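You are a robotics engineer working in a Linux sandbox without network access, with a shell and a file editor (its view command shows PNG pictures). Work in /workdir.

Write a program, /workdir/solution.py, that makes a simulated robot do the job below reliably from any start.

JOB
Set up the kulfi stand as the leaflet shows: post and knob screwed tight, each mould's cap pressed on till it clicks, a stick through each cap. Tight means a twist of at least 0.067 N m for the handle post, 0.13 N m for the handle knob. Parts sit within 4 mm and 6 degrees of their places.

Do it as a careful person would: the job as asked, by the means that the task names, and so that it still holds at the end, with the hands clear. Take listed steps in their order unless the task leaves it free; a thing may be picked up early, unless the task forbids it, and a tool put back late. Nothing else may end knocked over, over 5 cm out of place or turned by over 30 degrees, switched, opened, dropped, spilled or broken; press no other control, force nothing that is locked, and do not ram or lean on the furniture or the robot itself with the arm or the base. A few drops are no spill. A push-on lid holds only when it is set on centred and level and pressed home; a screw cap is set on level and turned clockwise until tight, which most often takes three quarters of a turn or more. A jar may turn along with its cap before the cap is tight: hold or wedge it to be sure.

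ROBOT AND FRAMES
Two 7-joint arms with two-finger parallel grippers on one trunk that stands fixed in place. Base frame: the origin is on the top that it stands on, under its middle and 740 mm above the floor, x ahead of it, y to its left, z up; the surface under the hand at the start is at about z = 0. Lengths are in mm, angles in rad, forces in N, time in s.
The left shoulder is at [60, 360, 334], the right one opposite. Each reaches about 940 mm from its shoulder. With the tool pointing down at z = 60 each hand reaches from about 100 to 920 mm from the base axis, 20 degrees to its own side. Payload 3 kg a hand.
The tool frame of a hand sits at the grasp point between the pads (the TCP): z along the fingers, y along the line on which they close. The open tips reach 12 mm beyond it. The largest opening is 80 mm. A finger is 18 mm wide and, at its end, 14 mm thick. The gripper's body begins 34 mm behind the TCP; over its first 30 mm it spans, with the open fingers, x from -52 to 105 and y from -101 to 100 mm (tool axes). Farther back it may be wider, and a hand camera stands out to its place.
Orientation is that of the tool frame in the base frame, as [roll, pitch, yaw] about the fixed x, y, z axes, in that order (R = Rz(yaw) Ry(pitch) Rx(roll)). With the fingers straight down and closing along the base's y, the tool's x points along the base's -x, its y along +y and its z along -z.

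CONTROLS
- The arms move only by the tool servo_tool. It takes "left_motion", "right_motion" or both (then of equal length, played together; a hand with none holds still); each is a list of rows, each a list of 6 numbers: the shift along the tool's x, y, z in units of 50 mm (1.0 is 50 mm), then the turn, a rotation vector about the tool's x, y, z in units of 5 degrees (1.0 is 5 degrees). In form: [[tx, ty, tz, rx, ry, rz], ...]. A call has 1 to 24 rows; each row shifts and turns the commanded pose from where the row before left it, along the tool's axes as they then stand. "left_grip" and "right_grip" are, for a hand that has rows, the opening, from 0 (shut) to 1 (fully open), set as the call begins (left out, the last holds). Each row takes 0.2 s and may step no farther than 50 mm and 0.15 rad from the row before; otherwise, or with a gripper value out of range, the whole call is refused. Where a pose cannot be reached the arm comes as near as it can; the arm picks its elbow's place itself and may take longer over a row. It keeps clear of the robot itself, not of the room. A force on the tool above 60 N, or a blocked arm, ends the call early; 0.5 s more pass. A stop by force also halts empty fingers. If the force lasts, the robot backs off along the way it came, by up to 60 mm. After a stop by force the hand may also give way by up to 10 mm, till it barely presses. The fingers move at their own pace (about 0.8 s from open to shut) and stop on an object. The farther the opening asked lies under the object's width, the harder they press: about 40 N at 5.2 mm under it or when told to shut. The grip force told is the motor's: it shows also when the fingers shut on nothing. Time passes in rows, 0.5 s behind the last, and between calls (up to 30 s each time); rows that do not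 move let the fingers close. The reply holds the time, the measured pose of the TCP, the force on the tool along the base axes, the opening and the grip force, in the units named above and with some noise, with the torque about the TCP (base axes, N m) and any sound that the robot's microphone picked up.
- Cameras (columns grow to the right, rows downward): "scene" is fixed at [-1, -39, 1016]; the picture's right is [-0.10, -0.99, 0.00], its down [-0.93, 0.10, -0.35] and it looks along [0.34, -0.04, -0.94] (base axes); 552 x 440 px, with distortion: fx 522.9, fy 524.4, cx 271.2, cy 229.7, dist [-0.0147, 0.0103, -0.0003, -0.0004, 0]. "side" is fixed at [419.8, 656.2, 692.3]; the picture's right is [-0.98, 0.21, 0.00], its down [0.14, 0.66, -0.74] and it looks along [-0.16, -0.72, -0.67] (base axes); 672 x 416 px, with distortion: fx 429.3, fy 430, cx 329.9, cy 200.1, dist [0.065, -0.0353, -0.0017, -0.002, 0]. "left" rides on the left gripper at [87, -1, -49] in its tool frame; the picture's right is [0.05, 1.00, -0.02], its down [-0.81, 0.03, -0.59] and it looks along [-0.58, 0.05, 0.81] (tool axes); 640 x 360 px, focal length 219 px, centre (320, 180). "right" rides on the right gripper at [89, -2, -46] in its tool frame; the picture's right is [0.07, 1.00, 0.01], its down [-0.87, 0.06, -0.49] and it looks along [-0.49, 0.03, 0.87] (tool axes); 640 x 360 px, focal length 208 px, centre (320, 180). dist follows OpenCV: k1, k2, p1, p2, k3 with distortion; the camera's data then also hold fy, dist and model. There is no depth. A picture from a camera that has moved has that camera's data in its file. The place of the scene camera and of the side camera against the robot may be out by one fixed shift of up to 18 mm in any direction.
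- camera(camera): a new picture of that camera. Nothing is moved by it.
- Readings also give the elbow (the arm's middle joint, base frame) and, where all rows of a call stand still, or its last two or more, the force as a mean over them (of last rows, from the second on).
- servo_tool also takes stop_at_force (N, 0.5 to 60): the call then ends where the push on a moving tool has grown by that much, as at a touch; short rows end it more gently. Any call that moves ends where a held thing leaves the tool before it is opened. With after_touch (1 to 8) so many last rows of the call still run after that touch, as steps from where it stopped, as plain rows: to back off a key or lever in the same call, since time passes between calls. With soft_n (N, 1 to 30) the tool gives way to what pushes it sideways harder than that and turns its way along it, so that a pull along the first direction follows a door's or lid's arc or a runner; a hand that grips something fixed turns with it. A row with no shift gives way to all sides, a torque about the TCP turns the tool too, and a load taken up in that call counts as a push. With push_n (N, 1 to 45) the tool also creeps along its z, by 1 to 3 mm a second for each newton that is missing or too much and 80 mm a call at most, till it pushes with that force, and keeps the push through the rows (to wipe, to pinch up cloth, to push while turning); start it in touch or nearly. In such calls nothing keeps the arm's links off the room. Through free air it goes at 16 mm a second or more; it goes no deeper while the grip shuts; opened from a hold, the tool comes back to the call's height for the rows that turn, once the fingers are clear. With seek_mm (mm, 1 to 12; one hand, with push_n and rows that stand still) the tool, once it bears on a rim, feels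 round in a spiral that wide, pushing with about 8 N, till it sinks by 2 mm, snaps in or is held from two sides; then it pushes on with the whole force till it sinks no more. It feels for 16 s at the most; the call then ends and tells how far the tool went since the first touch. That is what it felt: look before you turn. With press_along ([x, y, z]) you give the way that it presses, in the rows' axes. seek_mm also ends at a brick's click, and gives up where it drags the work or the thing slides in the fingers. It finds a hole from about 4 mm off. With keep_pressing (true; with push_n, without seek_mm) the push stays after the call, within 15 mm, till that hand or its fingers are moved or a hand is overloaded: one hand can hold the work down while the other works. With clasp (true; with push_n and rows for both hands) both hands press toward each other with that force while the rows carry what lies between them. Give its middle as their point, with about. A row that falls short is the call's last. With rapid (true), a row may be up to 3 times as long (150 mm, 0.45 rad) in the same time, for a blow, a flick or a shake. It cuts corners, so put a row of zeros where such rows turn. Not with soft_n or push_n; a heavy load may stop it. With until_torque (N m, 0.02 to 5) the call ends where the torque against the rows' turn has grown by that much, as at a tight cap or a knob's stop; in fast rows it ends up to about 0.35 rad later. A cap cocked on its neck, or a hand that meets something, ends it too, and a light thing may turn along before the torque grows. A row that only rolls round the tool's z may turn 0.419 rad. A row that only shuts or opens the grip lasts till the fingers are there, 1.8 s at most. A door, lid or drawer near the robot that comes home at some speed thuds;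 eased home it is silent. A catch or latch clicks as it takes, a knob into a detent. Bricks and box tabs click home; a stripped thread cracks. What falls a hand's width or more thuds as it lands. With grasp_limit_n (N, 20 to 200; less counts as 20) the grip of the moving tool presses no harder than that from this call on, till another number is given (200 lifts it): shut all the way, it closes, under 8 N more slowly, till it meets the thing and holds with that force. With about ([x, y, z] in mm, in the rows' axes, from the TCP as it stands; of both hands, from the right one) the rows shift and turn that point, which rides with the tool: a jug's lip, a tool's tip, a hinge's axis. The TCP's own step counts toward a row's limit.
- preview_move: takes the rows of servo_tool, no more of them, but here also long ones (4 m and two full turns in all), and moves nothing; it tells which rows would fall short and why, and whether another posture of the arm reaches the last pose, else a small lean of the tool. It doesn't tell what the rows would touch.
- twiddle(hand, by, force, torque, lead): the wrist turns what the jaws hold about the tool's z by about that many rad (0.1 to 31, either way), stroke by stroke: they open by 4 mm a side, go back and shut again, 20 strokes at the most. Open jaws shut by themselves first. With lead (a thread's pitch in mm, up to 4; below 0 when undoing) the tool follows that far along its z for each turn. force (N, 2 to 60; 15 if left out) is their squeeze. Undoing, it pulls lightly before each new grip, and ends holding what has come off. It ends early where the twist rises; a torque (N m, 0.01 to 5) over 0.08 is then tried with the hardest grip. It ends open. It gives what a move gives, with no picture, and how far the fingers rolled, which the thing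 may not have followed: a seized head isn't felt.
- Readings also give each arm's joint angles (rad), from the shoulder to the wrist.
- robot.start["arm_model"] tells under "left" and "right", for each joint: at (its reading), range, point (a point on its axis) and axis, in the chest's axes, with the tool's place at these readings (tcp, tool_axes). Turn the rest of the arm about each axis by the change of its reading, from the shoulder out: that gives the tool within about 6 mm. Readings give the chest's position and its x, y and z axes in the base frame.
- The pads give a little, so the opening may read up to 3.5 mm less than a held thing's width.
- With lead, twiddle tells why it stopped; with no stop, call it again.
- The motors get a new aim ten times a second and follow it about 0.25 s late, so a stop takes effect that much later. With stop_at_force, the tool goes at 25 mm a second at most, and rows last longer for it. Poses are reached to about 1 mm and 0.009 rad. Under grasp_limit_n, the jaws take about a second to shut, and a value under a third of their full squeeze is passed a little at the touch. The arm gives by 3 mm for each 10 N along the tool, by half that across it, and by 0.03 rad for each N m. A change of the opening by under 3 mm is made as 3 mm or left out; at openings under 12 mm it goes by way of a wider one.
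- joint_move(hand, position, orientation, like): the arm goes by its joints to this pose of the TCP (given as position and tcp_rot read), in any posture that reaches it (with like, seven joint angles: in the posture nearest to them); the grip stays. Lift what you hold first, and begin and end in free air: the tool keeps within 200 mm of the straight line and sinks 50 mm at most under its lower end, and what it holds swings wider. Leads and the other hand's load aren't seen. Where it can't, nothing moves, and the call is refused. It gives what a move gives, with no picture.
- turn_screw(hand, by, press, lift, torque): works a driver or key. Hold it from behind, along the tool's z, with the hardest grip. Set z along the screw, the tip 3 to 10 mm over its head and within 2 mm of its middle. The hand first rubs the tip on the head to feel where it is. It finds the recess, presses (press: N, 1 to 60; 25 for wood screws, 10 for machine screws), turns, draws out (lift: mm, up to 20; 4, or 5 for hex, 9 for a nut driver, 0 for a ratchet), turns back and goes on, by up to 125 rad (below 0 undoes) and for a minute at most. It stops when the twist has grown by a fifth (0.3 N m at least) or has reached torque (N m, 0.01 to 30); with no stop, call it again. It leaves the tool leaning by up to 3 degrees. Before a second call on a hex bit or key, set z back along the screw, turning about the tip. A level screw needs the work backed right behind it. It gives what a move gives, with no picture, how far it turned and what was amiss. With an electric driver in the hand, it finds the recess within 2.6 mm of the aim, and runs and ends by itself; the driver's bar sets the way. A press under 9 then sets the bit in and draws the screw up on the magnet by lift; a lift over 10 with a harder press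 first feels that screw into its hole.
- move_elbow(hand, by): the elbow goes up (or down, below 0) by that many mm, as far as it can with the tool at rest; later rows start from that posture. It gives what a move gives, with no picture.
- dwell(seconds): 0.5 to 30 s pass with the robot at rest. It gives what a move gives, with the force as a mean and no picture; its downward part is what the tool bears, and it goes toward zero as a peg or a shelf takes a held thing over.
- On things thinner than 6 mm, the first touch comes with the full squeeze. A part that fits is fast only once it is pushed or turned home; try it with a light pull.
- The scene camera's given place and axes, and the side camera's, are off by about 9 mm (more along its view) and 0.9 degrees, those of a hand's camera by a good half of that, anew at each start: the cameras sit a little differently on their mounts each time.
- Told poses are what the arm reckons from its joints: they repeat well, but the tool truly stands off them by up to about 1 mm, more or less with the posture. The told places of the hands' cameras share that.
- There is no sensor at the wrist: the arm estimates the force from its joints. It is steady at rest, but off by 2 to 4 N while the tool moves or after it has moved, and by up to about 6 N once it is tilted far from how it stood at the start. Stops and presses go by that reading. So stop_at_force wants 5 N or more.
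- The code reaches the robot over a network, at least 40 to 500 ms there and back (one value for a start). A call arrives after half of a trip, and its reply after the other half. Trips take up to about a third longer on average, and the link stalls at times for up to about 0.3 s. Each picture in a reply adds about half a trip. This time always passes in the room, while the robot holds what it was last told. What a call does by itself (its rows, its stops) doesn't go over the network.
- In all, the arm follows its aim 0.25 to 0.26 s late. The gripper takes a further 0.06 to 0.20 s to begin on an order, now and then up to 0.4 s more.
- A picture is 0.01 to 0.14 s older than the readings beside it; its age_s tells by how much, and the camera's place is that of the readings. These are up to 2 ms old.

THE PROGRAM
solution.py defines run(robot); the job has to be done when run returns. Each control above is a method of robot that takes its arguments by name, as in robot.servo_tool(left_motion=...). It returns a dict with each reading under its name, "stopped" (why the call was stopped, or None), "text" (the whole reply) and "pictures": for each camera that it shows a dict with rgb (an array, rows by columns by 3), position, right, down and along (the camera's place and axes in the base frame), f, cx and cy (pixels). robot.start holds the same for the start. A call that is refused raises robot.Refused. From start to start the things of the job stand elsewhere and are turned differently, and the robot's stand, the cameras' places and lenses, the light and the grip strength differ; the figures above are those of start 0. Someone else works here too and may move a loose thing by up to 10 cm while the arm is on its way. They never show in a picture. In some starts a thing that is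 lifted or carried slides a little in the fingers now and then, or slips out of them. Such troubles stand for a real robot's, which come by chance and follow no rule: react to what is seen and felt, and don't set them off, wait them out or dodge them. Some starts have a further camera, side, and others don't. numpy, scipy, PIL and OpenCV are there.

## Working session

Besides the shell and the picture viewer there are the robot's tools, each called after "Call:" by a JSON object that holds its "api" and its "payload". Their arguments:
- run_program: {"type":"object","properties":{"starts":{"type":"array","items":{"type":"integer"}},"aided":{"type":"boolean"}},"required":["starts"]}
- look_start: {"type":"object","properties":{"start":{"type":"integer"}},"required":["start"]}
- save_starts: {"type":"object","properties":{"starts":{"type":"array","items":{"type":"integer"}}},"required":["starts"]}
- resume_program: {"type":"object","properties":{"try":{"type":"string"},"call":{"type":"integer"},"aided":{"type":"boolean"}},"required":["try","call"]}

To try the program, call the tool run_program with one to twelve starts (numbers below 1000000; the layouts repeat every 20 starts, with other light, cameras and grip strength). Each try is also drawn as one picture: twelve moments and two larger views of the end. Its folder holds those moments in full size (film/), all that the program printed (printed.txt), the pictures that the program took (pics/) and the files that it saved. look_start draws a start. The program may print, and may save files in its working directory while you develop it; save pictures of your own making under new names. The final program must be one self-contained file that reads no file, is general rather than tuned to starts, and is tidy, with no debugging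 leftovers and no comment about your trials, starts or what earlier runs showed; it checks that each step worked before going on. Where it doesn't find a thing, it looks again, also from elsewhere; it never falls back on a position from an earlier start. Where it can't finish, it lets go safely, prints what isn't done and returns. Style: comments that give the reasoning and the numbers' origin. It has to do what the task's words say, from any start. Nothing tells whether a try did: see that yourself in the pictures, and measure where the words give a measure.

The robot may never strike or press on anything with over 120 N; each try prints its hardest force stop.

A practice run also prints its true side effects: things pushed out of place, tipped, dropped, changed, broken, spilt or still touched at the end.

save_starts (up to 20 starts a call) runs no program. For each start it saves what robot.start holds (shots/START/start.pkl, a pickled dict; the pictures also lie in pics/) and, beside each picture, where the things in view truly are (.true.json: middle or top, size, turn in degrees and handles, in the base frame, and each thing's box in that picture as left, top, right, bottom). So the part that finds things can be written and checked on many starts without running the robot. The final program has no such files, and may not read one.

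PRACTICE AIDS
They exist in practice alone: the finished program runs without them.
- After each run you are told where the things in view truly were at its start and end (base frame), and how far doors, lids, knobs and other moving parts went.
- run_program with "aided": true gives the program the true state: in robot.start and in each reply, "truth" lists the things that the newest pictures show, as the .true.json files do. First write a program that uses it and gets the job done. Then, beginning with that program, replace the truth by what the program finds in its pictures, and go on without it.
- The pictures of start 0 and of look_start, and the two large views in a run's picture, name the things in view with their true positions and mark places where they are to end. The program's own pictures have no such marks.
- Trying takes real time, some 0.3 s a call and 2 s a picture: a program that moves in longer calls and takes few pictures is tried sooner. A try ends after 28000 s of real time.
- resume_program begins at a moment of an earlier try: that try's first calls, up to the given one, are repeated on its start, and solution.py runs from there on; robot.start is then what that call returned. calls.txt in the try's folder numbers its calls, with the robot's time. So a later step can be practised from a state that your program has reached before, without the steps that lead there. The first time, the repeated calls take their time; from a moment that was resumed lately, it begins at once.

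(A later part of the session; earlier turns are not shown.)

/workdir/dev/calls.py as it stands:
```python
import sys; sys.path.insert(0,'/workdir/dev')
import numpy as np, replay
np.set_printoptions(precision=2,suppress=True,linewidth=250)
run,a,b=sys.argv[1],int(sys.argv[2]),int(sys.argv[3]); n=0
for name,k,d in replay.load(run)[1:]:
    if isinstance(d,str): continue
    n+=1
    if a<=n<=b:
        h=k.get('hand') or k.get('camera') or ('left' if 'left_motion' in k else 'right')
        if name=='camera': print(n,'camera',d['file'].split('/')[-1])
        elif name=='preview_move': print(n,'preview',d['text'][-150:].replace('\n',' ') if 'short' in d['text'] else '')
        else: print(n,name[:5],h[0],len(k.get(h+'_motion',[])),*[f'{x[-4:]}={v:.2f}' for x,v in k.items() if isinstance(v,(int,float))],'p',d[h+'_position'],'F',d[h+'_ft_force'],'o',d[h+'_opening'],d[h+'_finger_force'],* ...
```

Call:
{"api": "run_program", "payload": {"starts": [47,51,54,55,56,57,58,59,41,43,44,66], "aided": true}}

```text
start 47: the program ran to its end; ended at 1676 s after 1216 calls; force stops 0; side effects: none; picture: runs/035_start47/film.png
truly, at the start (base frame, mm): kulfi stand middle [319.0, -57.0, 29.0], turned -88.0 degrees; kulfi mould middle [348.0, 213.0, 46.0], turned 142.0 degrees; kulfi stick middle [462.0, -218.0, 68.0], turned 94.0 degrees; kulfi mould middle [466.0, -38.0, 38.0], turned -88.0 degrees; kulfi stick middle [465.0, -258.0, 68.0], turned 94.0 degrees; kulfi mould middle [368.0, 111.0, 46.0], turned 48.0 degrees; kulfi stick middle [468.0, -298.0, 68.0], turned 94.0 degrees; kulfi mould middle [422.0, 281.0, 46.0], turned -118.0 degrees; kulfi stick middle [470.0, -337.0, 68.0], turned 94.0 degrees; kulfi mould middle [425.0, 192.0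, 46.0], turned -24.0 degrees; kulfi stick middle [473.0, -377.0, 68.0], turned 94.0 degrees; kulfi mould middle [428.0, 102.0, 46.0], turned 86.0 degrees; kulfi stick middle [476.0, -416.0, 68.0], turned 94.0 degrees; handle post middle [251.0, 126.0, 46.0], turned 111.0 degrees; handle knob middle [97.0, 147.0, 8.0], turned -21.0 degrees; kulfi mould cap middle [303.0, -303.0, 13.0], turned 8.0 degrees
truly, at the end (base frame, mm): kulfi stand middle [318.0, -59.0, 29.0], turned -168.0 degrees; kulfi mould middle [360.0, -105.0, 46.0], turned 48.0 degrees; kulfi stick middle [336.0, -1.0, 72.0], turned 127.0 degrees; kulfi mould middle [278.0, -14.0, 46.0], turned 76.0 degrees; kulfi stick middle [258.0, -72.0, 72.0], turned -159.0 degrees; kulfi mould middle [378.0, -47.0, 46.0], turned 42.0 degrees; kulfi stick middle [359.0, -105.0, 72.0], turned 115.0 degrees; kulfi mould middle [298.0, -117.0, 46.0], turned -168.0 degrees; kulfi stick middle [278.0, -15.0, 72.0], turned 150.0 degrees; kulfi mould middle [258.0, -72.0, 46.0], turned -117.0 degrees; kulfi stick middle [298.0, -117.0, 72.0], turned 59.0 degrees; kulfi mould middle [337.0, -1.0, 46.0], turned 135.0 degrees; kulfi stick middle [378.0, -47.0, 72.0], turned 150.0 degrees; handle post middle [318.0, -59.0, 94.0], turned -73.0 degrees; handle knob middle [318.0, -59.0, 138.0], turned -109.0 degrees; kulfi mould cap middle [378.0, -47.0, 88.0], turned 69.0 degrees

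start 51: the program ran to its end; ended at 2121 s after 1382 calls; force stops 0; side effects: none; picture: runs/035_start51/film.png
truly, at the start (base frame, mm): kulfi stand middle [297.0, 95.0, 29.0], turned -96.0 degrees; kulfi mould middle [364.0, 396.0, 46.0], turned -114.0 degrees; kulfi stick middle [445.0, -99.0, 68.0], turned 84.0 degrees; kulfi mould middle [332.0, 350.0, 46.0], turned 45.0 degrees; kulfi stick middle [440.0, -139.0, 68.0], turned 84.0 degrees; kulfi mould middle [420.0, 290.0, 46.0], turned 101.0 degrees; kulfi stick middle [436.0, -178.0, 68.0], turned 84.0 degrees; kulfi mould middle [427.0, 474.0, 46.0], turned -68.0 degrees; kulfi stick middle [432.0, -218.0, 68.0], turned 84.0 degrees; kulfi mould middle [445.0, 158.0, 38.0], turned -122.0 degrees; kulfi stick middle [428.0, -258.0, 68.0], turned 84.0 degrees; kulfi mould middle [452.0, 48.0, 38.0], turned 119.0 degrees; kulfi stick middle [424.0, -297.0, 68.0], turned 84.0 degrees; handle post middle [240.0, 310.0, 46.0], turned 119.0 degrees; handle knob middle [246.0, 348.0, 16.0], turned -125.0 degrees; kulfi mould cap middle [252.0, -94.0, 12.0], turned -134.0 degrees
truly, at the end (base frame, mm): kulfi stand middle [297.0, 95.0, 29.0], turned -96.0 degrees; kulfi mould middle [364.0, 396.0, 46.0], turned -114.0 degrees; kulfi stick middle [445.0, -99.0, 68.0], turned 84.0 degrees; kulfi mould middle [332.0, 350.0, 46.0], turned 45.0 degrees; kulfi stick middle [440.0, -139.0, 68.0], turned 84.0 degrees; kulfi mould middle [420.0, 290.0, 46.0], turned 101.0 degrees; kulfi stick middle [436.0, -178.0, 68.0], turned 84.0 degrees; kulfi mould middle [427.0, 474.0, 46.0], turned -68.0 degrees; kulfi stick middle [432.0, -218.0, 68.0], turned 84.0 degrees; kulfi mould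 middle [445.0, 158.0, 38.0], turned -122.0 degrees; kulfi stick middle [428.0, -258.0, 68.0], turned 84.0 degrees; kulfi mould middle [452.0, 48.0, 38.0], turned 119.0 degrees; kulfi stick middle [424.0, -297.0, 68.0], turned 84.0 degrees; handle post middle [299.0, 163.0, 45.0], turned 109.0 degrees; handle knob middle [246.0, 348.0, 16.0], turned -125.0 degrees; kulfi mould cap middle [252.0, -94.0, 12.0], turned -134.0 degrees
Setback: stopped in row 8 (left hand): the held thing left the tool; the commanded pose is now the measured one
Setback: no post was found that a hand can get at
Setback: no post was found that a hand can get at
Setback: no post was found that a hand can get at
Setback: no post was found that a hand can get at
Setback: no post was found that a hand can get at
Setback: no post was found that a hand can get at
Setback: no post was found that a hand can get at
Setback: no post was found that a hand can get at
Setback: no post was found that a hand can get at
Not done: post, knob, mould 1, mould 2, mould 3, mould 4, mould 5, mould 6, cap 1, cap 2, cap 3, cap 4, cap 5, cap 6, stick 1, stick 2, stick 3, stick 4, stick 5, stick 6

start 54: the program ran to its end; ended at 1829 s after 1200 calls; force stops 0; side effects: none; picture: runs/035_start54/film.png
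truly, at the start (base frame, mm): kulfi stand middle [303.0, -41.0, 29.0], turned -80.0 degrees; kulfi mould middle [272.0, 305.0, 45.0], turned -124.0 degrees; kulfi stick middle [468.0, -205.0, 67.0], turned 98.0 degrees; kulfi mould middle [448.0, 45.0, 38.0], turned 165.0 degrees; kulfi stick middle [474.0, -244.0, 67.0], turned 98.0 degrees; kulfi mould middle [324.0, 162.0, 45.0], turned 152.0 degrees; kulfi stick middle [479.0, -282.0, 67.0], turned 98.0 degrees; kulfi mould middle [374.0, 319.0, 45.0], turned 67.0 degrees; kulfi stick middle [485.0, -321.0, 67.0], turned 98.0 degrees; kulfi mould middle [348.0, 269.0, 45.0], turned 59.0 degrees; kulfi stick middle [490.0, -360.0, 67.0], turned 98.0 degrees; kulfi mould middle [437.0, 159.0, 45.0], turned 31.0 degrees; kulfi stick middle [496.0, -398.0, 67.0], turned 98.0 degrees; handle post middle [204.0, 162.0, 46.0], turned -171.0 degrees; handle knob middle [27.0, 177.0, 8.0], turned -82.0 degrees; kulfi mould cap middle [195.0, -249.0, 5.0], turned -57.0 degrees
truly, at the end (base frame, mm): kulfi stand middle [305.0, -45.0, 29.0], turned -140.0 degrees; kulfi mould middle [350.0, -6.0, 45.0], turned -140.0 degrees; kulfi stick middle [362.0, -67.0, 71.0], turned 119.0 degrees; kulfi mould middle [315.0, -106.0, 45.0], turned -166.0 degrees; kulfi stick middle [260.0, -85.0, 71.0], turned -133.0 degrees; kulfi mould middle [259.0, -85.0, 45.0], turned 100.0 degrees; kulfi stick middle [247.0, -26.0, 71.0], turned 154.0 degrees; kulfi mould middle [362.0, -67.0, 45.0], turned 26.0 degrees; kulfi stick middle [350.0, -7.0, 71.0], turned 147.0 degrees; kulfi mould middle [293.0, 14.0, 45.0], turned 157.0 degrees; kulfi stick middle [315.0, -106.0, 71.0], turned 135.0 degrees; kulfi mould middle [248.0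, -26.0, 45.0], turned -87.0 degrees; kulfi stick middle [293.0, 14.0, 71.0], turned 163.0 degrees; handle post middle [305.0, -45.0, 93.0], turned 179.0 degrees; handle knob middle [305.0, -45.0, 137.0], turned 32.0 degrees; kulfi mould cap middle [248.0, -26.0, 87.0], turned 15.0 degrees
Setback: the stand has been moved

start 55: the program ran to its end; ended at 903 s after 524 calls; force stops 0; side effects: none; picture: runs/035_start55/film.png
truly, at the start (base frame, mm): kulfi stand middle [275.0, -72.0, 23.0], turned -59.0 degrees; kulfi mould middle [168.0, 262.0, 40.0], turned -54.0 degrees; kulfi stick middle [479.0, -145.0, 62.0], turned 121.0 degrees; kulfi mould middle [170.0, 168.0, 40.0], turned 41.0 degrees; kulfi stick middle [499.0, -179.0, 62.0], turned 121.0 degrees; kulfi mould middle [250.0, 91.0, 40.0], turned -147.0 degrees; kulfi stick middle [519.0, -212.0, 62.0], turned 121.0 degrees; kulfi mould middle [382.0, 60.0, 32.0], turned -3.0 degrees; kulfi stick middle [539.0, -246.0, 62.0], turned 121.0 degrees; kulfi mould middle [257.0, 223.0, 40.0], turned 45.0 degrees; kulfi stick middle [564.0, -290.0, 62.0], turned -149.0 degrees; kulfi mould middle [304.0, 149.0, 40.0], turned 158.0 degrees; kulfi stick middle [579.0, -313.0, 62.0], turned 121.0 degrees; handle post middle [119.0, 84.0, 40.0], turned -138.0 degrees; handle knob middle [-26.0, 73.0, 3.0], turned 36.0 degrees; kulfi mould cap middle [226.0, -364.0, -1.0], turned 145.0 degrees
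truly, at the end (base frame, mm): kulfi stand middle [276.0, -72.0, 23.0], turned -119.0 degrees; kulfi mould middle [168.0, 262.0, 40.0], turned -54.0 degrees; kulfi stick middle [479.0, -145.0, 62.0], turned 121.0 degrees; kulfi mould middle [170.0, 168.0, 40.0], turned 41.0 degrees; kulfi stick middle [499.0, -179.0, 62.0], turned 121.0 degrees; kulfi mould middle [250.0, 91.0, 40.0], turned -147.0 degrees; kulfi stick middle [519.0, -212.0, 62.0], turned 121.0 degrees; kulfi mould middle [382.0, 60.0, 32.0], turned -3.0 degrees; kulfi stick middle [539.0, -246.0, 62.0], turned 121.0 degrees; kulfi mould middle [257.0, 223.0, 40.0], turned 45.0 degrees; kulfi stick middle [564.0, -290.0, 62.0], turned -149.0 degrees; kulfi mould middle [304.0, 149.0, 40.0], turned 158.0 degrees; kulfi stick middle [579.0, -313.0, 62.0], turned 121.0 degrees; handle post middle [276.0, -72.0, 87.0], turned -161.0 degrees; handle knob middle [-26.0, 73.0, 3.0], turned 36.0 degrees; kulfi mould cap middle [226.0, -364.0, -1.0], turned 145.0 degrees
Setback: the left hand can't get at a knob
Setback: the right arm can't roll its forearm there
Setback: the right arm can't roll its forearm there
Setback: the left hand can't get at a knob
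Setback: the left hand can't get at a knob
Setback: the left hand can't get at a knob
Setback: the right arm can't roll its forearm there
Setback: the left hand can't get at a knob
Setback: the left hand can't get at a knob
Setback: the right arm can't roll its forearm there
Not done: knob, mould 1, mould 2, mould 3, mould 4, mould 5, mould 6, cap 1, cap 2, cap 3, cap 4, cap 5, cap 6, stick 1, stick 2, stick 3, stick 4, stick 5, stick 6
Setback: row 1 steps farther than a row can; nothing moved
Setback: row 1 steps farther than a row can; nothing moved
Setback: row 1 steps farther than a row can; nothing moved
Setback: row 1 steps farther than a row can; nothing moved
Setback: row 1 steps farther than a row can; nothing moved

start 56: the program ran to its end; ended at 1597 s after 1181 calls; force stops 0; side effects: none; picture: runs/035_start56/film.png
truly, at the start (base frame, mm): kulfi stand middle [318.0, 122.0, 30.0], turned -88.0 degrees; kulfi mould middle [367.0, 494.0, 48.0], turned -101.0 degrees; kulfi stick middle [473.0, -39.0, 71.0], turned 90.0 degrees; kulfi mould middle [421.0, 251.0, 48.0], turned -156.0 degrees; kulfi stick middle [473.0, -82.0, 71.0], turned 90.0 degrees; kulfi mould middle [377.0, 278.0, 48.0], turned -60.0 degrees; kulfi stick middle [473.0, -124.0, 71.0], turned 90.0 degrees; kulfi mould middle [356.0, 429.0, 48.0], turned -130.0 degrees; kulfi stick middle [473.0, -166.0, 71.0], turned 90.0 degrees; kulfi mould middle [446.0, 391.0, 48.0], turned 30.0 degrees; kulfi stick middle [472.0, -208.0, 71.0], turned 90.0 degrees; kulfi mould middle [487.0, 328.0, 48.0], turned 152.0 degrees; kulfi stick middle [472.0, -251.0, 71.0], turned 90.0 degrees; handle post middle [241.0, 338.0, 48.0], turned 14.0 degrees; handle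 knob middle [207.0, 400.0, 16.0], turned -39.0 degrees; kulfi mould cap middle [283.0, -66.0, 12.0], turned -83.0 degrees
truly, at the end (base frame, mm): kulfi stand middle [317.0, 123.0, 30.0], turned -112.0 degrees; kulfi mould middle [382.0, 132.0, 48.0], turned -160.0 degrees; kulfi stick middle [342.0, 183.0, 76.0], turned 110.0 degrees; kulfi mould middle [359.0, 71.0, 48.0], turned -125.0 degrees; kulfi stick middle [277.0, 174.0, 76.0], turned 113.0 degrees; kulfi mould middle [292.0, 62.0, 48.0], turned -98.0 degrees; kulfi stick middle [254.0, 112.0, 76.0], turned 158.0 degrees; kulfi mould middle [342.0, 184.0, 48.0], turned -151.0 degrees; kulfi stick middle [381.0, 131.0, 76.0], turned 124.0 degrees; kulfi mould middle [253.0, 113.0, 48.0], turned -79.0 degrees; kulfi stick middle [292.0, 61.0, 76.0], turned 151.0 degrees; kulfi mould middle [277.0, 174.0, 48.0], turned -131.0 degrees; kulfi stick middle [358.0, 71.0, 76.0], turned 115.0 degrees; handle post middle [317.0, 123.0, 99.0], turned 9.0 degrees; handle knob middle [317.0, 123.0, 146.0], turned 171.0 degrees; kulfi mould cap middle [342.0, 184.0, 93.0], turned -7.0 degrees
Setback: the stand has been moved

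start 57: the program ran to its end; ended at 4629 s after 4038 calls; force stops 0; side effects: none; picture: runs/035_start57/film.png
truly, at the start (base frame, mm): kulfi stand middle [293.0, -3.0, 28.0], turned -87.0 degrees; kulfi mould middle [346.0, 339.0, 46.0], turned -114.0 degrees; kulfi stick middle [446.0, -155.0, 69.0], turned 93.0 degrees; kulfi mould middle [301.0, 258.0, 46.0], turned -11.0 degrees; kulfi stick middle [449.0, -197.0, 69.0], turned 93.0 degrees; kulfi mould middle [304.0, 164.0, 46.0], turned 102.0 degrees; kulfi stick middle [451.0, -239.0, 69.0], turned 93.0 degrees; kulfi mould middle [414.0, 311.0, 46.0], turned -138.0 degrees; kulfi stick middle [453.0, -281.0, 69.0], turned 93.0 degrees; kulfi mould middle [441.0, 29.0, 37.0], turned 64.0 degrees; kulfi stick middle [455.0, -322.0, 69.0], turned 93.0 degrees; kulfi mould middle [406.0, 219.0, 46.0], turned -116.0 degrees; kulfi stick middle [457.0, -364.0, 69.0], turned 93.0 degrees; handle post middle [207.0, 230.0, 46.0], turned 49.0 degrees; handle knob middle [163.0, 235.0, 14.0], turned 40.0 degrees; kulfi mould cap middle [206.0, -190.0, 10.0], turned 22.0 degrees
truly, at the end (base frame, mm): kulfi stand middle [292.0, -4.0, 28.0], turned -153.0 degrees; kulfi mould middle [237.0, 31.0, 46.0], turned 98.0 degrees; kulfi stick middle [295.0, 61.0, 73.0], turned 129.0 degrees; kulfi mould middle [295.0, 62.0, 46.0], turned 42.0 degrees; kulfi stick middle [289.0, -68.0, 73.0], turned 30.0 degrees; kulfi mould middle [235.0, -34.0, 46.0], turned 43.0 degrees; kulfi stick middle [236.0, -34.0, 73.0], turned -118.0 degrees; kulfi mould middle [350.0, 25.0, 46.0], turned -163.0 degrees; kulfi stick middle [336.0, -68.0, 4.0], turned -144.0 degrees; kulfi mould middle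 [346.0, -40.0, 46.0], turned -3.0 degrees; kulfi stick middle [237.0, 30.0, 73.0], turned 158.0 degrees; kulfi mould middle [289.0, -69.0, 46.0], turned -155.0 degrees; kulfi stick middle [346.0, -40.0, 73.0], turned 138.0 degrees; handle post middle [292.0, -4.0, 97.0], turned 98.0 degrees; handle knob middle [292.0, -4.0, 143.0], turned 9.0 degrees; kulfi mould cap middle [346.0, -40.0, 90.0], turned -12.0 degrees
Setback: the stand has been moved
Setback: stopped in row 5 (right hand): the held thing left the tool; the commanded pose is now the measured one
Setback: stopped in row 12 (right hand): the held thing left the tool; the commanded pose is now the measured one
Setback: no stick was found that a hand can get at
Setback: no stick was found that a hand can get at
Setback: no stick was found that a hand can get at
Setback: no stick was found that a hand can get at
Setback: no stick was found that a hand can get at
Setback: no stick was found that a hand can get at
Setback: no stick was found that a hand can get at
Setback: no stick was found that a hand can get at
Setback: no stick was found that a hand can get at
Setback: no stick was found that a hand can get at
Not done: stick 6

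start 58: the program ran to its end; ended at 1758 s after 1427 calls; force stops 0; side effects: none; picture: runs/035_start58/film.png
truly, at the start (base frame, mm): kulfi stand middle [290.0, 86.0, 31.0], turned -97.0 degrees; kulfi mould middle [418.0, 350.0, 47.0], turned -100.0 degrees; kulfi stick middle [407.0, -80.0, 69.0], turned 98.0 degrees; kulfi mould middle [352.0, 345.0, 47.0], turned 4.0 degrees; kulfi stick middle [412.0, -118.0, 69.0], turned 98.0 degrees; kulfi mould middle [328.0, 236.0, 47.0], turned 159.0 degrees; kulfi stick middle [418.0, -156.0, 69.0], turned 98.0 degrees; kulfi mould middle [430.0, 407.0, 47.0], turned -74.0 degrees; kulfi stick middle [423.0, -193.0, 69.0], turned 98.0 degrees; kulfi mould middle [429.0, 92.0, 40.0], turned -111.0 degrees; kulfi stick middle [429.0, -231.0, 69.0], turned 98.0 degrees; kulfi mould middle [399.0, 271.0, 47.0], turned -60.0 degrees; kulfi stick middle [434.0, -269.0, 69.0], turned 98.0 degrees; handle post middle [242.0, 280.0, 48.0], turned -135.0 degrees; handle knob middle [277.0, 408.0, 19.0], turned -6.0 degrees; kulfi mould cap middle [209.0, -155.0, 15.0], turned -105.0 degrees
truly, at the end (base frame, mm): kulfi stand middle [289.0, 82.0, 31.0], turned -131.0 degrees; kulfi mould middle [231.0, 94.0, 47.0], turned 86.0 degrees; kulfi stick middle [270.0, 138.0, 73.0], turned 126.0 degrees; kulfi mould middle [328.0, 126.0, 47.0], turned 3.0 degrees; kulfi stick middle [347.0, 69.0, 73.0], turned 102.0 degrees; kulfi mould middle [251.0, 37.0, 47.0], turned 103.0 degrees; kulfi stick middle [231.0, 94.0, 73.0], turned 129.0 degrees; kulfi mould middle [309.0, 26.0, 47.0], turned -79.0 degrees; kulfi stick middle [308.0, 26.0, 73.0], turned 51.0 degrees; kulfi mould middle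 [347.0, 70.0, 47.0], turned -119.0 degrees; kulfi stick middle [251.0, 37.0, 73.0], turned -168.0 degrees; kulfi mould middle [270.0, 138.0, 47.0], turned -11.0 degrees; kulfi stick middle [327.0, 126.0, 73.0], turned 142.0 degrees; handle post middle [289.0, 82.0, 94.0], turned -134.0 degrees; handle knob middle [289.0, 82.0, 136.0], turned -161.0 degrees; kulfi mould cap middle [251.0, 37.0, 88.0], turned -5.0 degrees

start 59: the program ran to its end; ended at 1473 s after 1135 calls; force stops 0; side effects: none; picture: runs/035_start59/film.png
truly, at the start (base frame, mm): kulfi stand middle [328.0, 28.0, 25.0], turned -94.0 degrees; kulfi mould middle [413.0, 381.0, 41.0], turned 145.0 degrees; kulfi stick middle [497.0, -167.0, 62.0], turned 87.0 degrees; kulfi mould middle [508.0, 364.0, 41.0], turned 176.0 degrees; kulfi stick middle [495.0, -205.0, 62.0], turned 87.0 degrees; kulfi mould middle [484.0, 79.0, 33.0], turned 160.0 degrees; kulfi stick middle [493.0, -243.0, 62.0], turned 87.0 degrees; kulfi mould middle [439.0, 178.0, 41.0], turned -151.0 degrees; kulfi stick middle [491.0, -281.0, 62.0], turned 87.0 degrees; kulfi mould middle [400.0, 322.0, 41.0], turned 19.0 degrees; kulfi stick middle [465.0, -316.0, 62.0], turned 71.0 degrees; kulfi mould middle [502.0, 153.0, 41.0], turned 67.0 degrees; kulfi stick middle [490.0, -345.0, 62.0], turned 45.0 degrees; handle post middle [282.0, 253.0, 41.0], turned -71.0 degrees; handle knob middle [171.0, 251.0, 5.0], turned -24.0 degrees; kulfi mould cap middle [149.0, -242.0, 1.0], turned 67.0 degrees
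truly, at the end (base frame, mm): kulfi stand middle [329.0, 30.0, 25.0], turned -98.0 degrees; kulfi mould middle [282.0, 66.0, 41.0], turned -7.0 degrees; kulfi stick middle [382.0, 52.0, 66.0], turned 118.0 degrees; kulfi mould middle [320.0, -27.0, 41.0], turned 113.0 degrees; kulfi stick middle [282.0, 65.0, 66.0], turned 107.0 degrees; kulfi mould middle [275.0, 7.0, 41.0], turned 82.0 degrees; kulfi stick middle [375.0, -7.0, 66.0], turned 86.0 degrees; kulfi mould middle [375.0, -7.0, 41.0], turned 128.0 degrees; kulfi stick middle [320.0, -28.0, 66.0], turned 22.0 degrees; kulfi mould middle [336.0, 88.0, 41.0], turned 19.0 degrees; kulfi stick middle [275.0, 6.0, 66.0], turned -165.0 degrees; kulfi mould middle [383.0, 52.0, 41.0], turned 64.0 degrees; handle post middle [329.0, 30.0, 87.0], turned 174.0 degrees; handle knob middle [329.0, 30.0, 129.0], turned -95.0 degrees; kulfi mould cap middle [375.0, -7.0, 81.0], turned 31.0 degrees; kulfi mould cap middle [383.0, 52.0, 81.0], turned -72.0 degrees

start 41: the program ran to its end; ended at 5681 s after 4036 calls; force stops 1, the hardest at 69 N; side effects: none; picture: runs/035_start41/film.png
truly, at the start (base frame, mm): kulfi stand middle [318.0, -63.0, 26.0], turned -90.0 degrees; kulfi mould middle [359.0, 256.0, 45.0], turned 59.0 degrees; kulfi stick middle [465.0, -222.0, 69.0], turned 90.0 degrees; kulfi mould middle [352.0, 164.0, 45.0], turned 120.0 degrees; kulfi stick middle [465.0, -265.0, 69.0], turned 90.0 degrees; kulfi mould middle [343.0, 105.0, 45.0], turned -156.0 degrees; kulfi stick middle [465.0, -307.0, 69.0], turned 90.0 degrees; kulfi mould middle [501.0, 67.0, 45.0], turned 107.0 degrees; kulfi stick middle [465.0, -350.0, 69.0], turned 90.0 degrees; kulfi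 mould middle [446.0, 244.0, 45.0], turned -3.0 degrees; kulfi stick middle [442.0, -399.0, 69.0], turned -12.0 degrees; kulfi mould middle [484.0, -73.0, 36.0], turned -171.0 degrees; kulfi stick middle [444.0, -423.0, 69.0], turned -27.0 degrees; handle post middle [246.0, 183.0, 45.0], turned -136.0 degrees; handle knob middle [122.0, 139.0, 4.0], turned 153.0 degrees; kulfi mould cap middle [280.0, -216.0, 9.0], turned 61.0 degrees
truly, at the end (base frame, mm): kulfi stand middle [320.0, -63.0, 26.0], turned 126.0 degrees; kulfi mould middle [346.0, -2.0, 45.0], turned 83.0 degrees; kulfi stick middle [357.0, -117.0, 73.0], turned 92.0 degrees; kulfi mould middle [280.0, -10.0, 45.0], turned -54.0 degrees; kulfi stick middle [253.0, -70.0, 73.0], turned -151.0 degrees; kulfi mould middle [253.0, -70.0, 45.0], turned 135.0 degrees; kulfi stick middle [280.0, -11.0, 73.0], turned 135.0 degrees; kulfi mould middle [293.0, -123.0, 45.0], turned 76.0 degrees; kulfi stick middle [292.0, -123.0, 73.0], turned 50.0 degrees; kulfi mould middle [385.0, -56.0, 45.0], turned -40.0 degrees; kulfi stick middle [385.0, -55.0, 73.0], turned 32.0 degrees; kulfi mould middle [358.0, -117.0, 45.0], turned 100.0 degrees; kulfi stick middle [428.0, -488.0, 1.0], turned -21.0 degrees; handle post middle [320.0, -63.0, 97.0], turned 23.0 degrees; handle knob middle [320.0, -63.0, 144.0], turned -77.0 degrees; kulfi mould cap middle [293.0, -123.0, 90.0], turned 61.0 degrees
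Setback: stopped in row 5 (right hand): the force on the tool passed its limit at 69 N (the readings are from after the stop); the commanded pose is now the measured one
Setback: no stick was found that a hand can get at
Setback: no stick was found that a hand can get at
Setback: no stick was found that a hand can get at
Setback: no stick was found that a hand can get at
Setback: no stick was found that a hand can get at
Setback: no stick was found that a hand can get at
Setback: no stick was found that a hand can get at
Setback: no stick was found that a hand can get at
Setback: no stick was found that a hand can get at
Setback: no stick was found that a hand can get at
Not done: stick 6

start 43: the program ran to its end; ended at 1626 s after 1024 calls; force stops 0; side effects: none; picture: runs/035_start43/film.png
truly, at the start (base frame, mm): kulfi stand middle [285.0, -160.0, 30.0], turned -96.0 degrees; kulfi mould middle [337.0, 195.0, 48.0], turned 80.0 degrees; kulfi stick middle [445.0, -333.0, 72.0], turned 84.0 degrees; kulfi mould middle [386.0, 109.0, 48.0], turned -118.0 degrees; kulfi stick middle [440.0, -376.0, 72.0], turned 84.0 degrees; kulfi mould middle [366.0, -22.0, 48.0], turned -111.0 degrees; kulfi stick middle [436.0, -418.0, 72.0], turned 84.0 degrees; kulfi mould middle [407.0, 182.0, 48.0], turned 136.0 degrees; kulfi stick middle [432.0, -460.0, 72.0], turned 84.0 degrees; kulfi mould middle [470.0, 65.0, 48.0], turned 132.0 degrees; kulfi stick middle [428.0, -503.0, 72.0], turned 84.0 degrees; kulfi mould middle [451.0, -133.0, 39.0], turned -150.0 degrees; kulfi stick middle [423.0, -545.0, 72.0], turned 84.0 degrees; handle post middle [247.0, 43.0, 49.0], turned 14.0 degrees; handle knob middle [287.0, 156.0, 16.0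], turned 76.0 degrees; kulfi mould cap middle [234.0, -362.0, 12.0], turned -10.0 degrees
truly, at the end (base frame, mm): kulfi stand middle [285.0, -161.0, 30.0], turned -108.0 degrees; kulfi mould middle [307.0, -99.0, 48.0], turned 127.0 degrees; kulfi stick middle [446.0, -335.0, 72.0], turned 85.0 degrees; kulfi mould middle [349.0, -149.0, 48.0], turned -126.0 degrees; kulfi stick middle [443.0, -377.0, 72.0], turned 85.0 degrees; kulfi mould middle [265.0, -223.0, 48.0], turned -116.0 degrees; kulfi stick middle [439.0, -420.0, 72.0], turned 85.0 degrees; kulfi mould middle [241.0, -113.0, 48.0], turned -63.0 degrees; kulfi stick middle [435.0, -462.0, 72.0], turned 85.0 degrees; kulfi mould middle [328.0, -211.0, 48.0], turned -167.0 degrees; kulfi stick middle [431.0, -504.0, 72.0], turned 84.0 degrees; kulfi mould middle [221.0, -174.0, 48.0], turned -63.0 degrees; kulfi stick middle [427.0, -547.0, 72.0], turned 77.0 degrees; handle post middle [285.0, -161.0, 100.0], turned -133.0 degrees; handle knob middle [285.0, -161.0, 147.0], turned -35.0 degrees; kulfi mould cap middle [265.0, -223.0, 93.0], turned -37.0 degrees
Setback: the hand met something beside a cap
Setback: the hand met something beside a cap
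Setback: the hand met something beside a cap
Setback: the right arm can't roll its forearm there
Setback: row 1 steps farther than a row can; nothing moved
Setback: row 1 steps farther than a row can; nothing moved
Setback: row 1 steps farther than a row can; nothing moved
Setback: row 1 steps farther than a row can; nothing moved
Setback: row 1 steps farther than a row can; nothing moved
Setback: row 1 steps farther than a row can; nothing moved
Not done: cap 6, stick 1, stick 2, stick 3, stick 4, stick 5, stick 6
Setback: row 1 steps farther than a row can; nothing moved
Setback: row 1 steps farther than a row can; nothing moved
Setback: row 1 steps farther than a row can; nothing moved
Setback: row 1 steps farther than a row can; nothing moved
Setback: row 1 steps farther than a row can; nothing moved

start 44: the program ran to its end; ended at 1649 s after 1225 calls; force stops 0; side effects: none; picture: runs/035_start44/film.png
truly, at the start (base frame, mm): kulfi stand middle [285.0, 110.0, 32.0], turned -88.0 degrees; kulfi mould middle [318.0, 508.0, 50.0], turned 167.0 degrees; kulfi stick middle [453.0, -45.0, 74.0], turned 90.0 degrees; kulfi mould middle [371.0, 325.0, 50.0], turned 135.0 degrees; kulfi stick middle [453.0, -86.0, 74.0], turned 90.0 degrees; kulfi mould middle [437.0, 241.0, 50.0], turned 26.0 degrees; kulfi stick middle [453.0, -128.0, 74.0], turned 90.0 degrees; kulfi mould middle [317.0, 418.0, 50.0], turned -23.0 degrees; kulfi stick middle [454.0, -170.0, 74.0], turned 90.0 degrees; kulfi mould middle [408.0, 381.0, 50.0], turned -150.0 degrees; kulfi stick middle [454.0, -212.0, 74.0], turned 90.0 degrees; kulfi mould middle [424.0, 144.0, 42.0], turned 25.0 degrees; kulfi stick middle [454.0, -254.0, 74.0], turned 90.0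 degrees; handle post middle [206.0, 325.0, 51.0], turned 89.0 degrees; handle knob middle [167.0, 301.0, 19.0], turned -124.0 degrees; kulfi mould cap middle [58.0, -98.0, 7.0], turned 118.0 degrees
truly, at the end (base frame, mm): kulfi stand middle [283.0, 109.0, 32.0], turned -109.0 degrees; kulfi mould middle [327.0, 60.0, 50.0], turned 14.0 degrees; kulfi stick middle [347.0, 122.0, 78.0], turned 105.0 degrees; kulfi mould middle [304.0, 170.0, 50.0], turned 140.0 degrees; kulfi stick middle [241.0, 158.0, 78.0], turned 116.0 degrees; kulfi mould middle [261.0, 48.0, 50.0], turned -14.0 degrees; kulfi stick middle [260.0, 48.0, 78.0], turned 79.0 degrees; kulfi mould middle [241.0, 158.0, 50.0], turned 69.0 degrees; kulfi stick middle [326.0, 60.0, 78.0], turned 72.0 degrees; kulfi mould middle [347.0, 122.0, 50.0], turned 165.0 degrees; kulfi stick middle [221.0, 96.0, 78.0], turned 161.0 degrees; kulfi mould middle [221.0, 97.0, 50.0], turned -54.0 degrees; kulfi stick middle [304.0, 169.0, 78.0], turned 140.0 degrees; handle post middle [283.0, 109.0, 101.0], turned 163.0 degrees; handle knob middle [283.0, 109.0, 148.0], turned 100.0 degrees; kulfi mould cap middle [327.0, 60.0, 95.0], turned 139.0 degrees
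Setback: the stand has been moved
Setback: the stand is not to be seen

start 66: the program ran to its end; ended at 401 s after 265 calls; force stops 0; side effects: none; picture: runs/035_start66/film.png
truly, at the start (base frame, mm): kulfi stand middle [285.0, 164.0, 22.0], turned -81.0 degrees; kulfi mould middle [244.0, 452.0, 38.0], turned 150.0 degrees; kulfi stick middle [434.0, 3.0, 59.0], turned 100.0 degrees; kulfi mould middle [409.0, 333.0, 38.0], turned -82.0 degrees; kulfi stick middle [441.0, -34.0, 59.0], turned 100.0 degrees; kulfi mould middle [407.0, 224.0, 30.0], turned 106.0 degrees; kulfi stick middle [447.0, -71.0, 59.0], turned 100.0 degrees; kulfi mould middle [341.0, 521.0, 38.0], turned -139.0 degrees; kulfi stick middle [454.0, -108.0, 59.0], turned 100.0 degrees; kulfi mould middle [319.0, 412.0, 38.0], turned -114.0 degrees; kulfi stick middle [460.0, -145.0, 59.0], turned 100.0 degrees; kulfi mould middle [351.0, 322.0, 38.0], turned 152.0 degrees; kulfi stick middle [467.0, -182.0, 59.0], turned 100.0 degrees; handle post middle [188.0, 349.0, 38.0], turned 112.0 degrees; handle knob middle [91.0, 466.0, 2.0], turned -72.0 degrees; kulfi mould cap middle [123.0, -88.0, -1.0], turned -139.0 degrees
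truly, at the end (base frame, mm): kulfi stand middle [285.0, 164.0, 22.0], turned -81.0 degrees; kulfi mould middle [244.0, 452.0, 38.0], turned 150.0 degrees; kulfi stick middle [434.0, 3.0, 59.0], turned 100.0 degrees; kulfi mould middle [409.0, 333.0, 38.0], turned -82.0 degrees; kulfi stick middle [441.0, -34.0, 59.0], turned 100.0 degrees; kulfi mould middle [407.0, 224.0, 30.0], turned 106.0 degrees; kulfi stick middle [447.0, -71.0, 59.0], turned 100.0 degrees; kulfi mould middle [341.0, 521.0, 38.0], turned -139.0 degrees; kulfi stick middle [454.0, -108.0, 59.0], turned 100.0 degrees; kulfi mould middle [319.0, 412.0, 38.0], turned -114.0 degrees; kulfi stick middle [460.0, -145.0, 59.0], turned 100.0 degrees; kulfi mould middle [351.0, 322.0, 38.0], turned 152.0 degrees; kulfi stick middle [467.0, -182.0, 59.0], turned 100.0 degrees; handle post middle [188.0, 349.0, 38.0], turned 112.0 degrees; handle knob middle [91.0, 466.0, 2.0], turned -72.0 degrees; kulfi mould cap middle [123.0, -88.0, -1.0], turned -139.0 degrees
Setback: the left hand can't get at a post
Setback: the left hand can't get at a post
Setback: the left hand can't get at a post
Setback: the left hand can't get at a post
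Setback: the left hand can't get at a post
Setback: the left hand can't get at a post
Setback: the left hand can't get at a post
Setback: the left hand can't get at a post
Setback: the left hand can't get at a post
Setback: the left hand can't get at a post
Not done: post, knob, mould 1, mould 2, mould 3, mould 4, mould 5, mould 6, cap 1, cap 2, cap 3, cap 4, cap 5, cap 6, stick 1, stick 2, stick 3, stick 4, stick 5, stick 6
```

```bash
cd /workdir/dev; mkdir -p old3; cp p?_*.py hooks.txt old3/; grep -n -B7 -A1 "left the tool" ../runs/035_start51/log.txt | sed 's/  */ /g' | cut -c1-200 | head -12; echo; grep -n -B4 -A6 "stopped: .*left the tool" ../runs/035_start57/log.txt | sed 's/  */ /g' | cut -c1-220
```

```text
15-[142 250s] < survey left [118.77 518.38 42.5 ] = 3 post (240,310,3:0.85) | knob (245,350,5:0.65) | mould (427,474,3:0.99) (363,396,3:0.99) (332,349,3:0.94) (445,158,-5:0.92) (419,290,3:0.91)
16-[154 269s] < survey left [406.03 148.12 42.5 ] = 3 post (240,310,3:0.85) | knob (245,350,5:0.65) | mould (419,290,4:1.00) (427,474,3:0.99) (451,48,-5:0.99) (363,396,3:0.99) (444,158,-5:0.98) (332,3
17-[154 269s] < choose_part post = (left,post[239.72 309.78 2.69])
18-[165 289s] < survey left [239.72 309.78 45.43] = 3 post (240,310,3:0.90) | knob (246,348,2:0.78) | mould (427,474,3:0.99) (363,397,3:0.99) (451,48,-5:0.99) (419,290,3:0.99) (444,158,-5:0.98) (332,3
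19-[165 289s] < nearest post [239.72 309.78 2.69] = [239.75 309.84 2.69 0. 0. 0. ] 0.90 err[-0.2 -0.2 -0.6]
20-[167 289s] < choose_grasp left post[239.75 309.84 2.69] (V,V,V) = [239.75 309.84 68.29 -0.27 0.7 ] 
21-[176 305s] < take post = open 15.8 w 15.9 held [-42.69 0. 50.26 0. 0. 0. ]
22:[180 311s] stopped: stopped in row 8 (left hand): the held thing left the tool; the commanded pose is now the measured one
23-[180 311s] heard: thud
24:[180 311s] !! TROUBLE stopped in row 8 (left hand): the held thing left the tool; the commanded pose is now the measured one in bring/travel/_checked_play/play
25-[180 311s] > recover

204-[838 1097s] < survey right [ 266.12 -311.97 10.21] = 3 cap (266,-312,1:0.98) (284,-463,-7:0.85) | stick (451,-238,1:0.80) (453,-280,1:0.80) (446,-154,1:0.77) (457,-364,1:0.71) (455,-322,1:0.70) (449,-196,0:0.70)
205-[838 1097s] < nearest cap [ 266.25 -312.1 0.76] = [ 266.07 -311.89 1.01 0. 0.02 0. ] 0.98 
206-[840 1097s] < choose_grasp right cap[ 266.07 -311.89 1.01] (V,V,V) = [ 266.37 -311.89 17.73 0.05 0.45] 
207-[850 1111s] < take cap = open 49.0 w 50.4 held [-6.85 0. 14.93 0. 0. 0. ]
208:[854 1115s] stopped: stopped in row 5 (right hand): the held thing left the tool; the commanded pose is now the measured one
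209-[854 1115s] heard: thud
210-[854 1115s] !! TROUBLE stopped in row 5 (right hand): the held thing left the tool; the commanded pose is now the measured one in bring/travel/_checked_play/play
211-[854 1115s] > recover
212-[856 1117s] > add cap
213-[865 1124s] < survey right [ 409.66 -255.01 9. ] = 3 cap (368,-252,2:0.98) (284,-463,-7:0.85) | stick (448,-196,1:0.83) (453,-280,1:0.83) (451,-238,0:0.77) (455,-322,0:0.73) (457,-364,0:0.68) (446,-155,0:0.68)
214-[865 1124s] < choose_part cap = (right,cap[ 367.54 -251.59 1.7 ])
--
261-[1015 1306s] < survey right [ 453.04 -280.09 67.6 ] = 3 stick (451,-238,-1:0.80) (447,-154,-0:0.80) (453,-280,-1:0.80) (455,-322,-0:0.78) (457,-364,-0:0.76)
262-[1015 1306s] < nearest stick [ 453.04 -280.09 -0.6 ] = [ 453.11 -280.29 -0.7 0. 0. 0. ] 0.80 err[ 0.1 -0.3 -1.5]
263-[1017 1306s] < choose_grasp right stick[ 453.11 -280.29 -0.7 ] (V,V,V) = [ 453.11 -280.29 125.2 0.07 0.3 ] 
264-[1025 1316s] < take stick = open 6.2 w 6.3 held [-36.62 0. 119.75 0. 0. 0. ]
265:[1029 1321s] stopped: stopped in row 12 (right hand): the held thing left the tool; the commanded pose is now the measured one
266-[1029 1321s] heard: thud
267-[1029 1321s] !! TROUBLE stopped in row 12 (right hand): the held thing left the tool; the commanded pose is now the measured one in bring/travel/_checked_play/play
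268-[1029 1321s] > recover
269-[1032 1325s] > add stick
270-[1042 1334s] < survey right [ 409.66 -255.01 65. ] = 3 stick (451,-238,0:0.77) (455,-322,0:0.71) (446,-155,0:0.70) (458,-364,-0:0.68)
271-[1052 1344s] < survey right [ 259.75 -260.24 65. ] = 3 stick (451,-238,-4:0.74) (455,-322,0:0.71) (446,-155,0:0.70) (458,-364,-0:0.68) (466,-236,-6:0.47)
```

View /workdir/runs/035_start51/film.png

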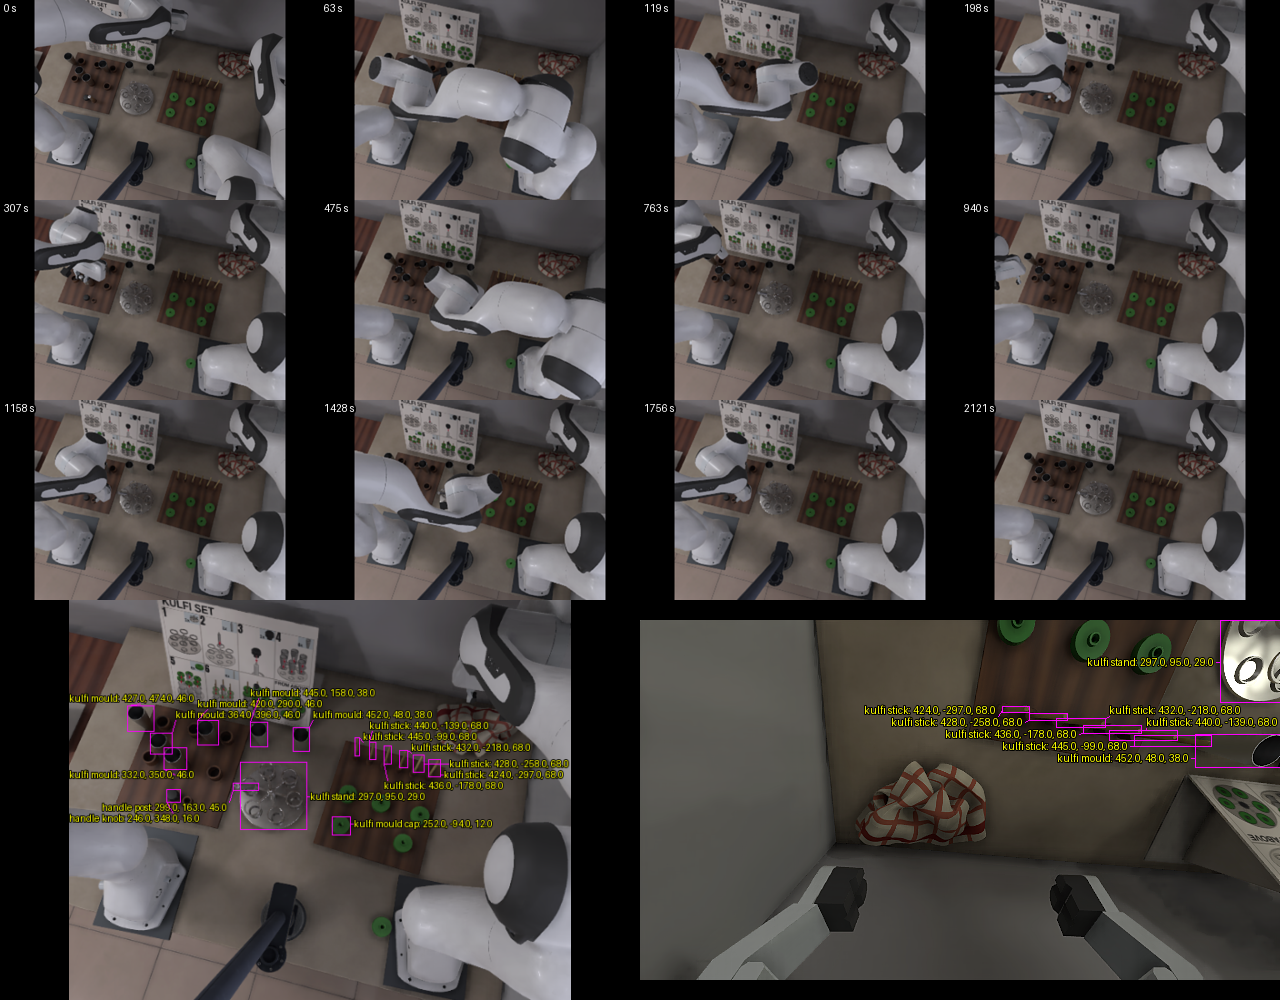

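```bash
cd /workdir/dev; python3 calls.py 035_start51 174 181 | grep -v preview; python3 calls.py 035_start57 848 855 | grep -v preview; python3 calls.py 035_start57 1023 1030 | grep -v preview; echo; grep -n -B6 -A2 "passed its limit" ../runs/035_start41/log.txt | sed 's/  */ /g' | cut -c1-220 | head -9
```

```text
174 servo l 9 orce=7.00 p [239.9, 309.9, 68.8] F [0.0, -2.1, 0.9] o 27.6 0.1  
175 servo l 1 grip=0.00 p [239.9, 309.8, 68.8] F [-1.2, -1.8, 0.6] o 15.8 32.5  
176 servo l 3 p [239.8, 309.7, 96.6] F [-0.1, -0.9, -2.3] o 15.8 32.5  
177 servo l 7 p [277.9, 298.9, 234.9] F [1.5, -1.6, -1.8] o 15.8 31.8  
180 servo l 10 p [297.7, 99.2, 234.4] F [2.2, -1.3, -1.5] o 0.0 24.9 STOP thud
181 servo l 3 p [297.9, 99.2, 234.5] F [0.6, -1.4, -0.7] o 0.0 24.7  
848 servo r 6 orce=7.00 p [266.3, -311.7, 17.1] F [0.2, 2.5, -0.4] o 61.9 0.1  
849 servo r 1 grip=0.00 p [266.4, -311.7, 17.2] F [-1.7, 1.5, -1.1] o 49.0 58.3  
850 servo r 3 p [275.7, -311.4, 41.7] F [1.0, 1.7, -0.7] o 49.0 58.3  
851 servo r 6 p [275.5, -311.5, 192.6] F [-0.2, 1.8, 0.5] o 49.0 58.3  
854 servo r 16 p [327.6, -223.2, 192.6] F [-0.8, 2.5, 0.3] o 0.0 44.4 STOP thud
855 servo r 3 p [327.5, -223.3, 192.6] F [-0.9, 2.1, 0.1] o 0.0 44.7  
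1023 servo r 7 orce=7.00 p [453.4, -280.5, 124.8] F [0.4, 2.5, 1.5] o 17.9 0.1  
1024 servo r 1 grip=0.00 p [453.4, -280.5, 124.8] F [0.5, 2.4, 1.6] o 6.2 58.8  
1025 servo r 3 p [453.2, -280.4, 153.0] F [1.1, 0.7, -1.0] o 6.2 59.3  
1026 servo r 6 p [452.5, -280.7, 300.8] F [2.2, 1.5, 2.4] o 6.2 59.2  
1029 servo r 22 p [352.1, -111.9, 299.7] F [0.7, 2.2, -0.3] o 0.0 45.2 STOP thud
1030 servo r 3 p [352.1, -111.7, 299.7] F [0.2, 0.7, 0.7] o 0.0 45.1  

173-[774 1223s] < confirm cap right 3 = 0.91 off [-0.18 -1.02 -1.77] err[-0.5 0.6 -0.2] True
174-[774 1223s] > add cap
175-[774 1223s] < choose_part cap = (right,cap[ 391.91 -452.73 -0.82])
176-[785 1239s] < survey right [ 391.69 -452.78 8.79] = 3 cap (392,-453,-1:0.97) (313,-390,-1:0.96) (353,-232,-0:0.96) (174,-468,-6:0.85) | stick (465,-264,-2:0.74) (464,-350,-2:0.66) (465,-307,-1:0.63) (465,-221,-2:0.62
177-[785 1239s] < nearest cap [ 391.91 -452.73 -0.82] = [ 392.11 -453.26 -0.88 -0.03 -0. 0. ] 0.97 
178-[787 1239s] < choose_grasp right cap[ 392.11 -453.26 -0.88] (V,V,V) = [ 392.09 -452.85 14.67 2.78 0.2 ] 
179:[791 1251s] stopped: stopped in row 5 (right hand): the force on the tool passed its limit at 69 N (the readings are from after the
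180:[791 1251s] !! TROUBLE stopped in row 5 (right hand): the force on the tool passed its limit at 69 N (the readings are from after the stop); the commanded pose is now the measured one in take/travel/_checked_play/pla
181-[791 1251s] > recover
```

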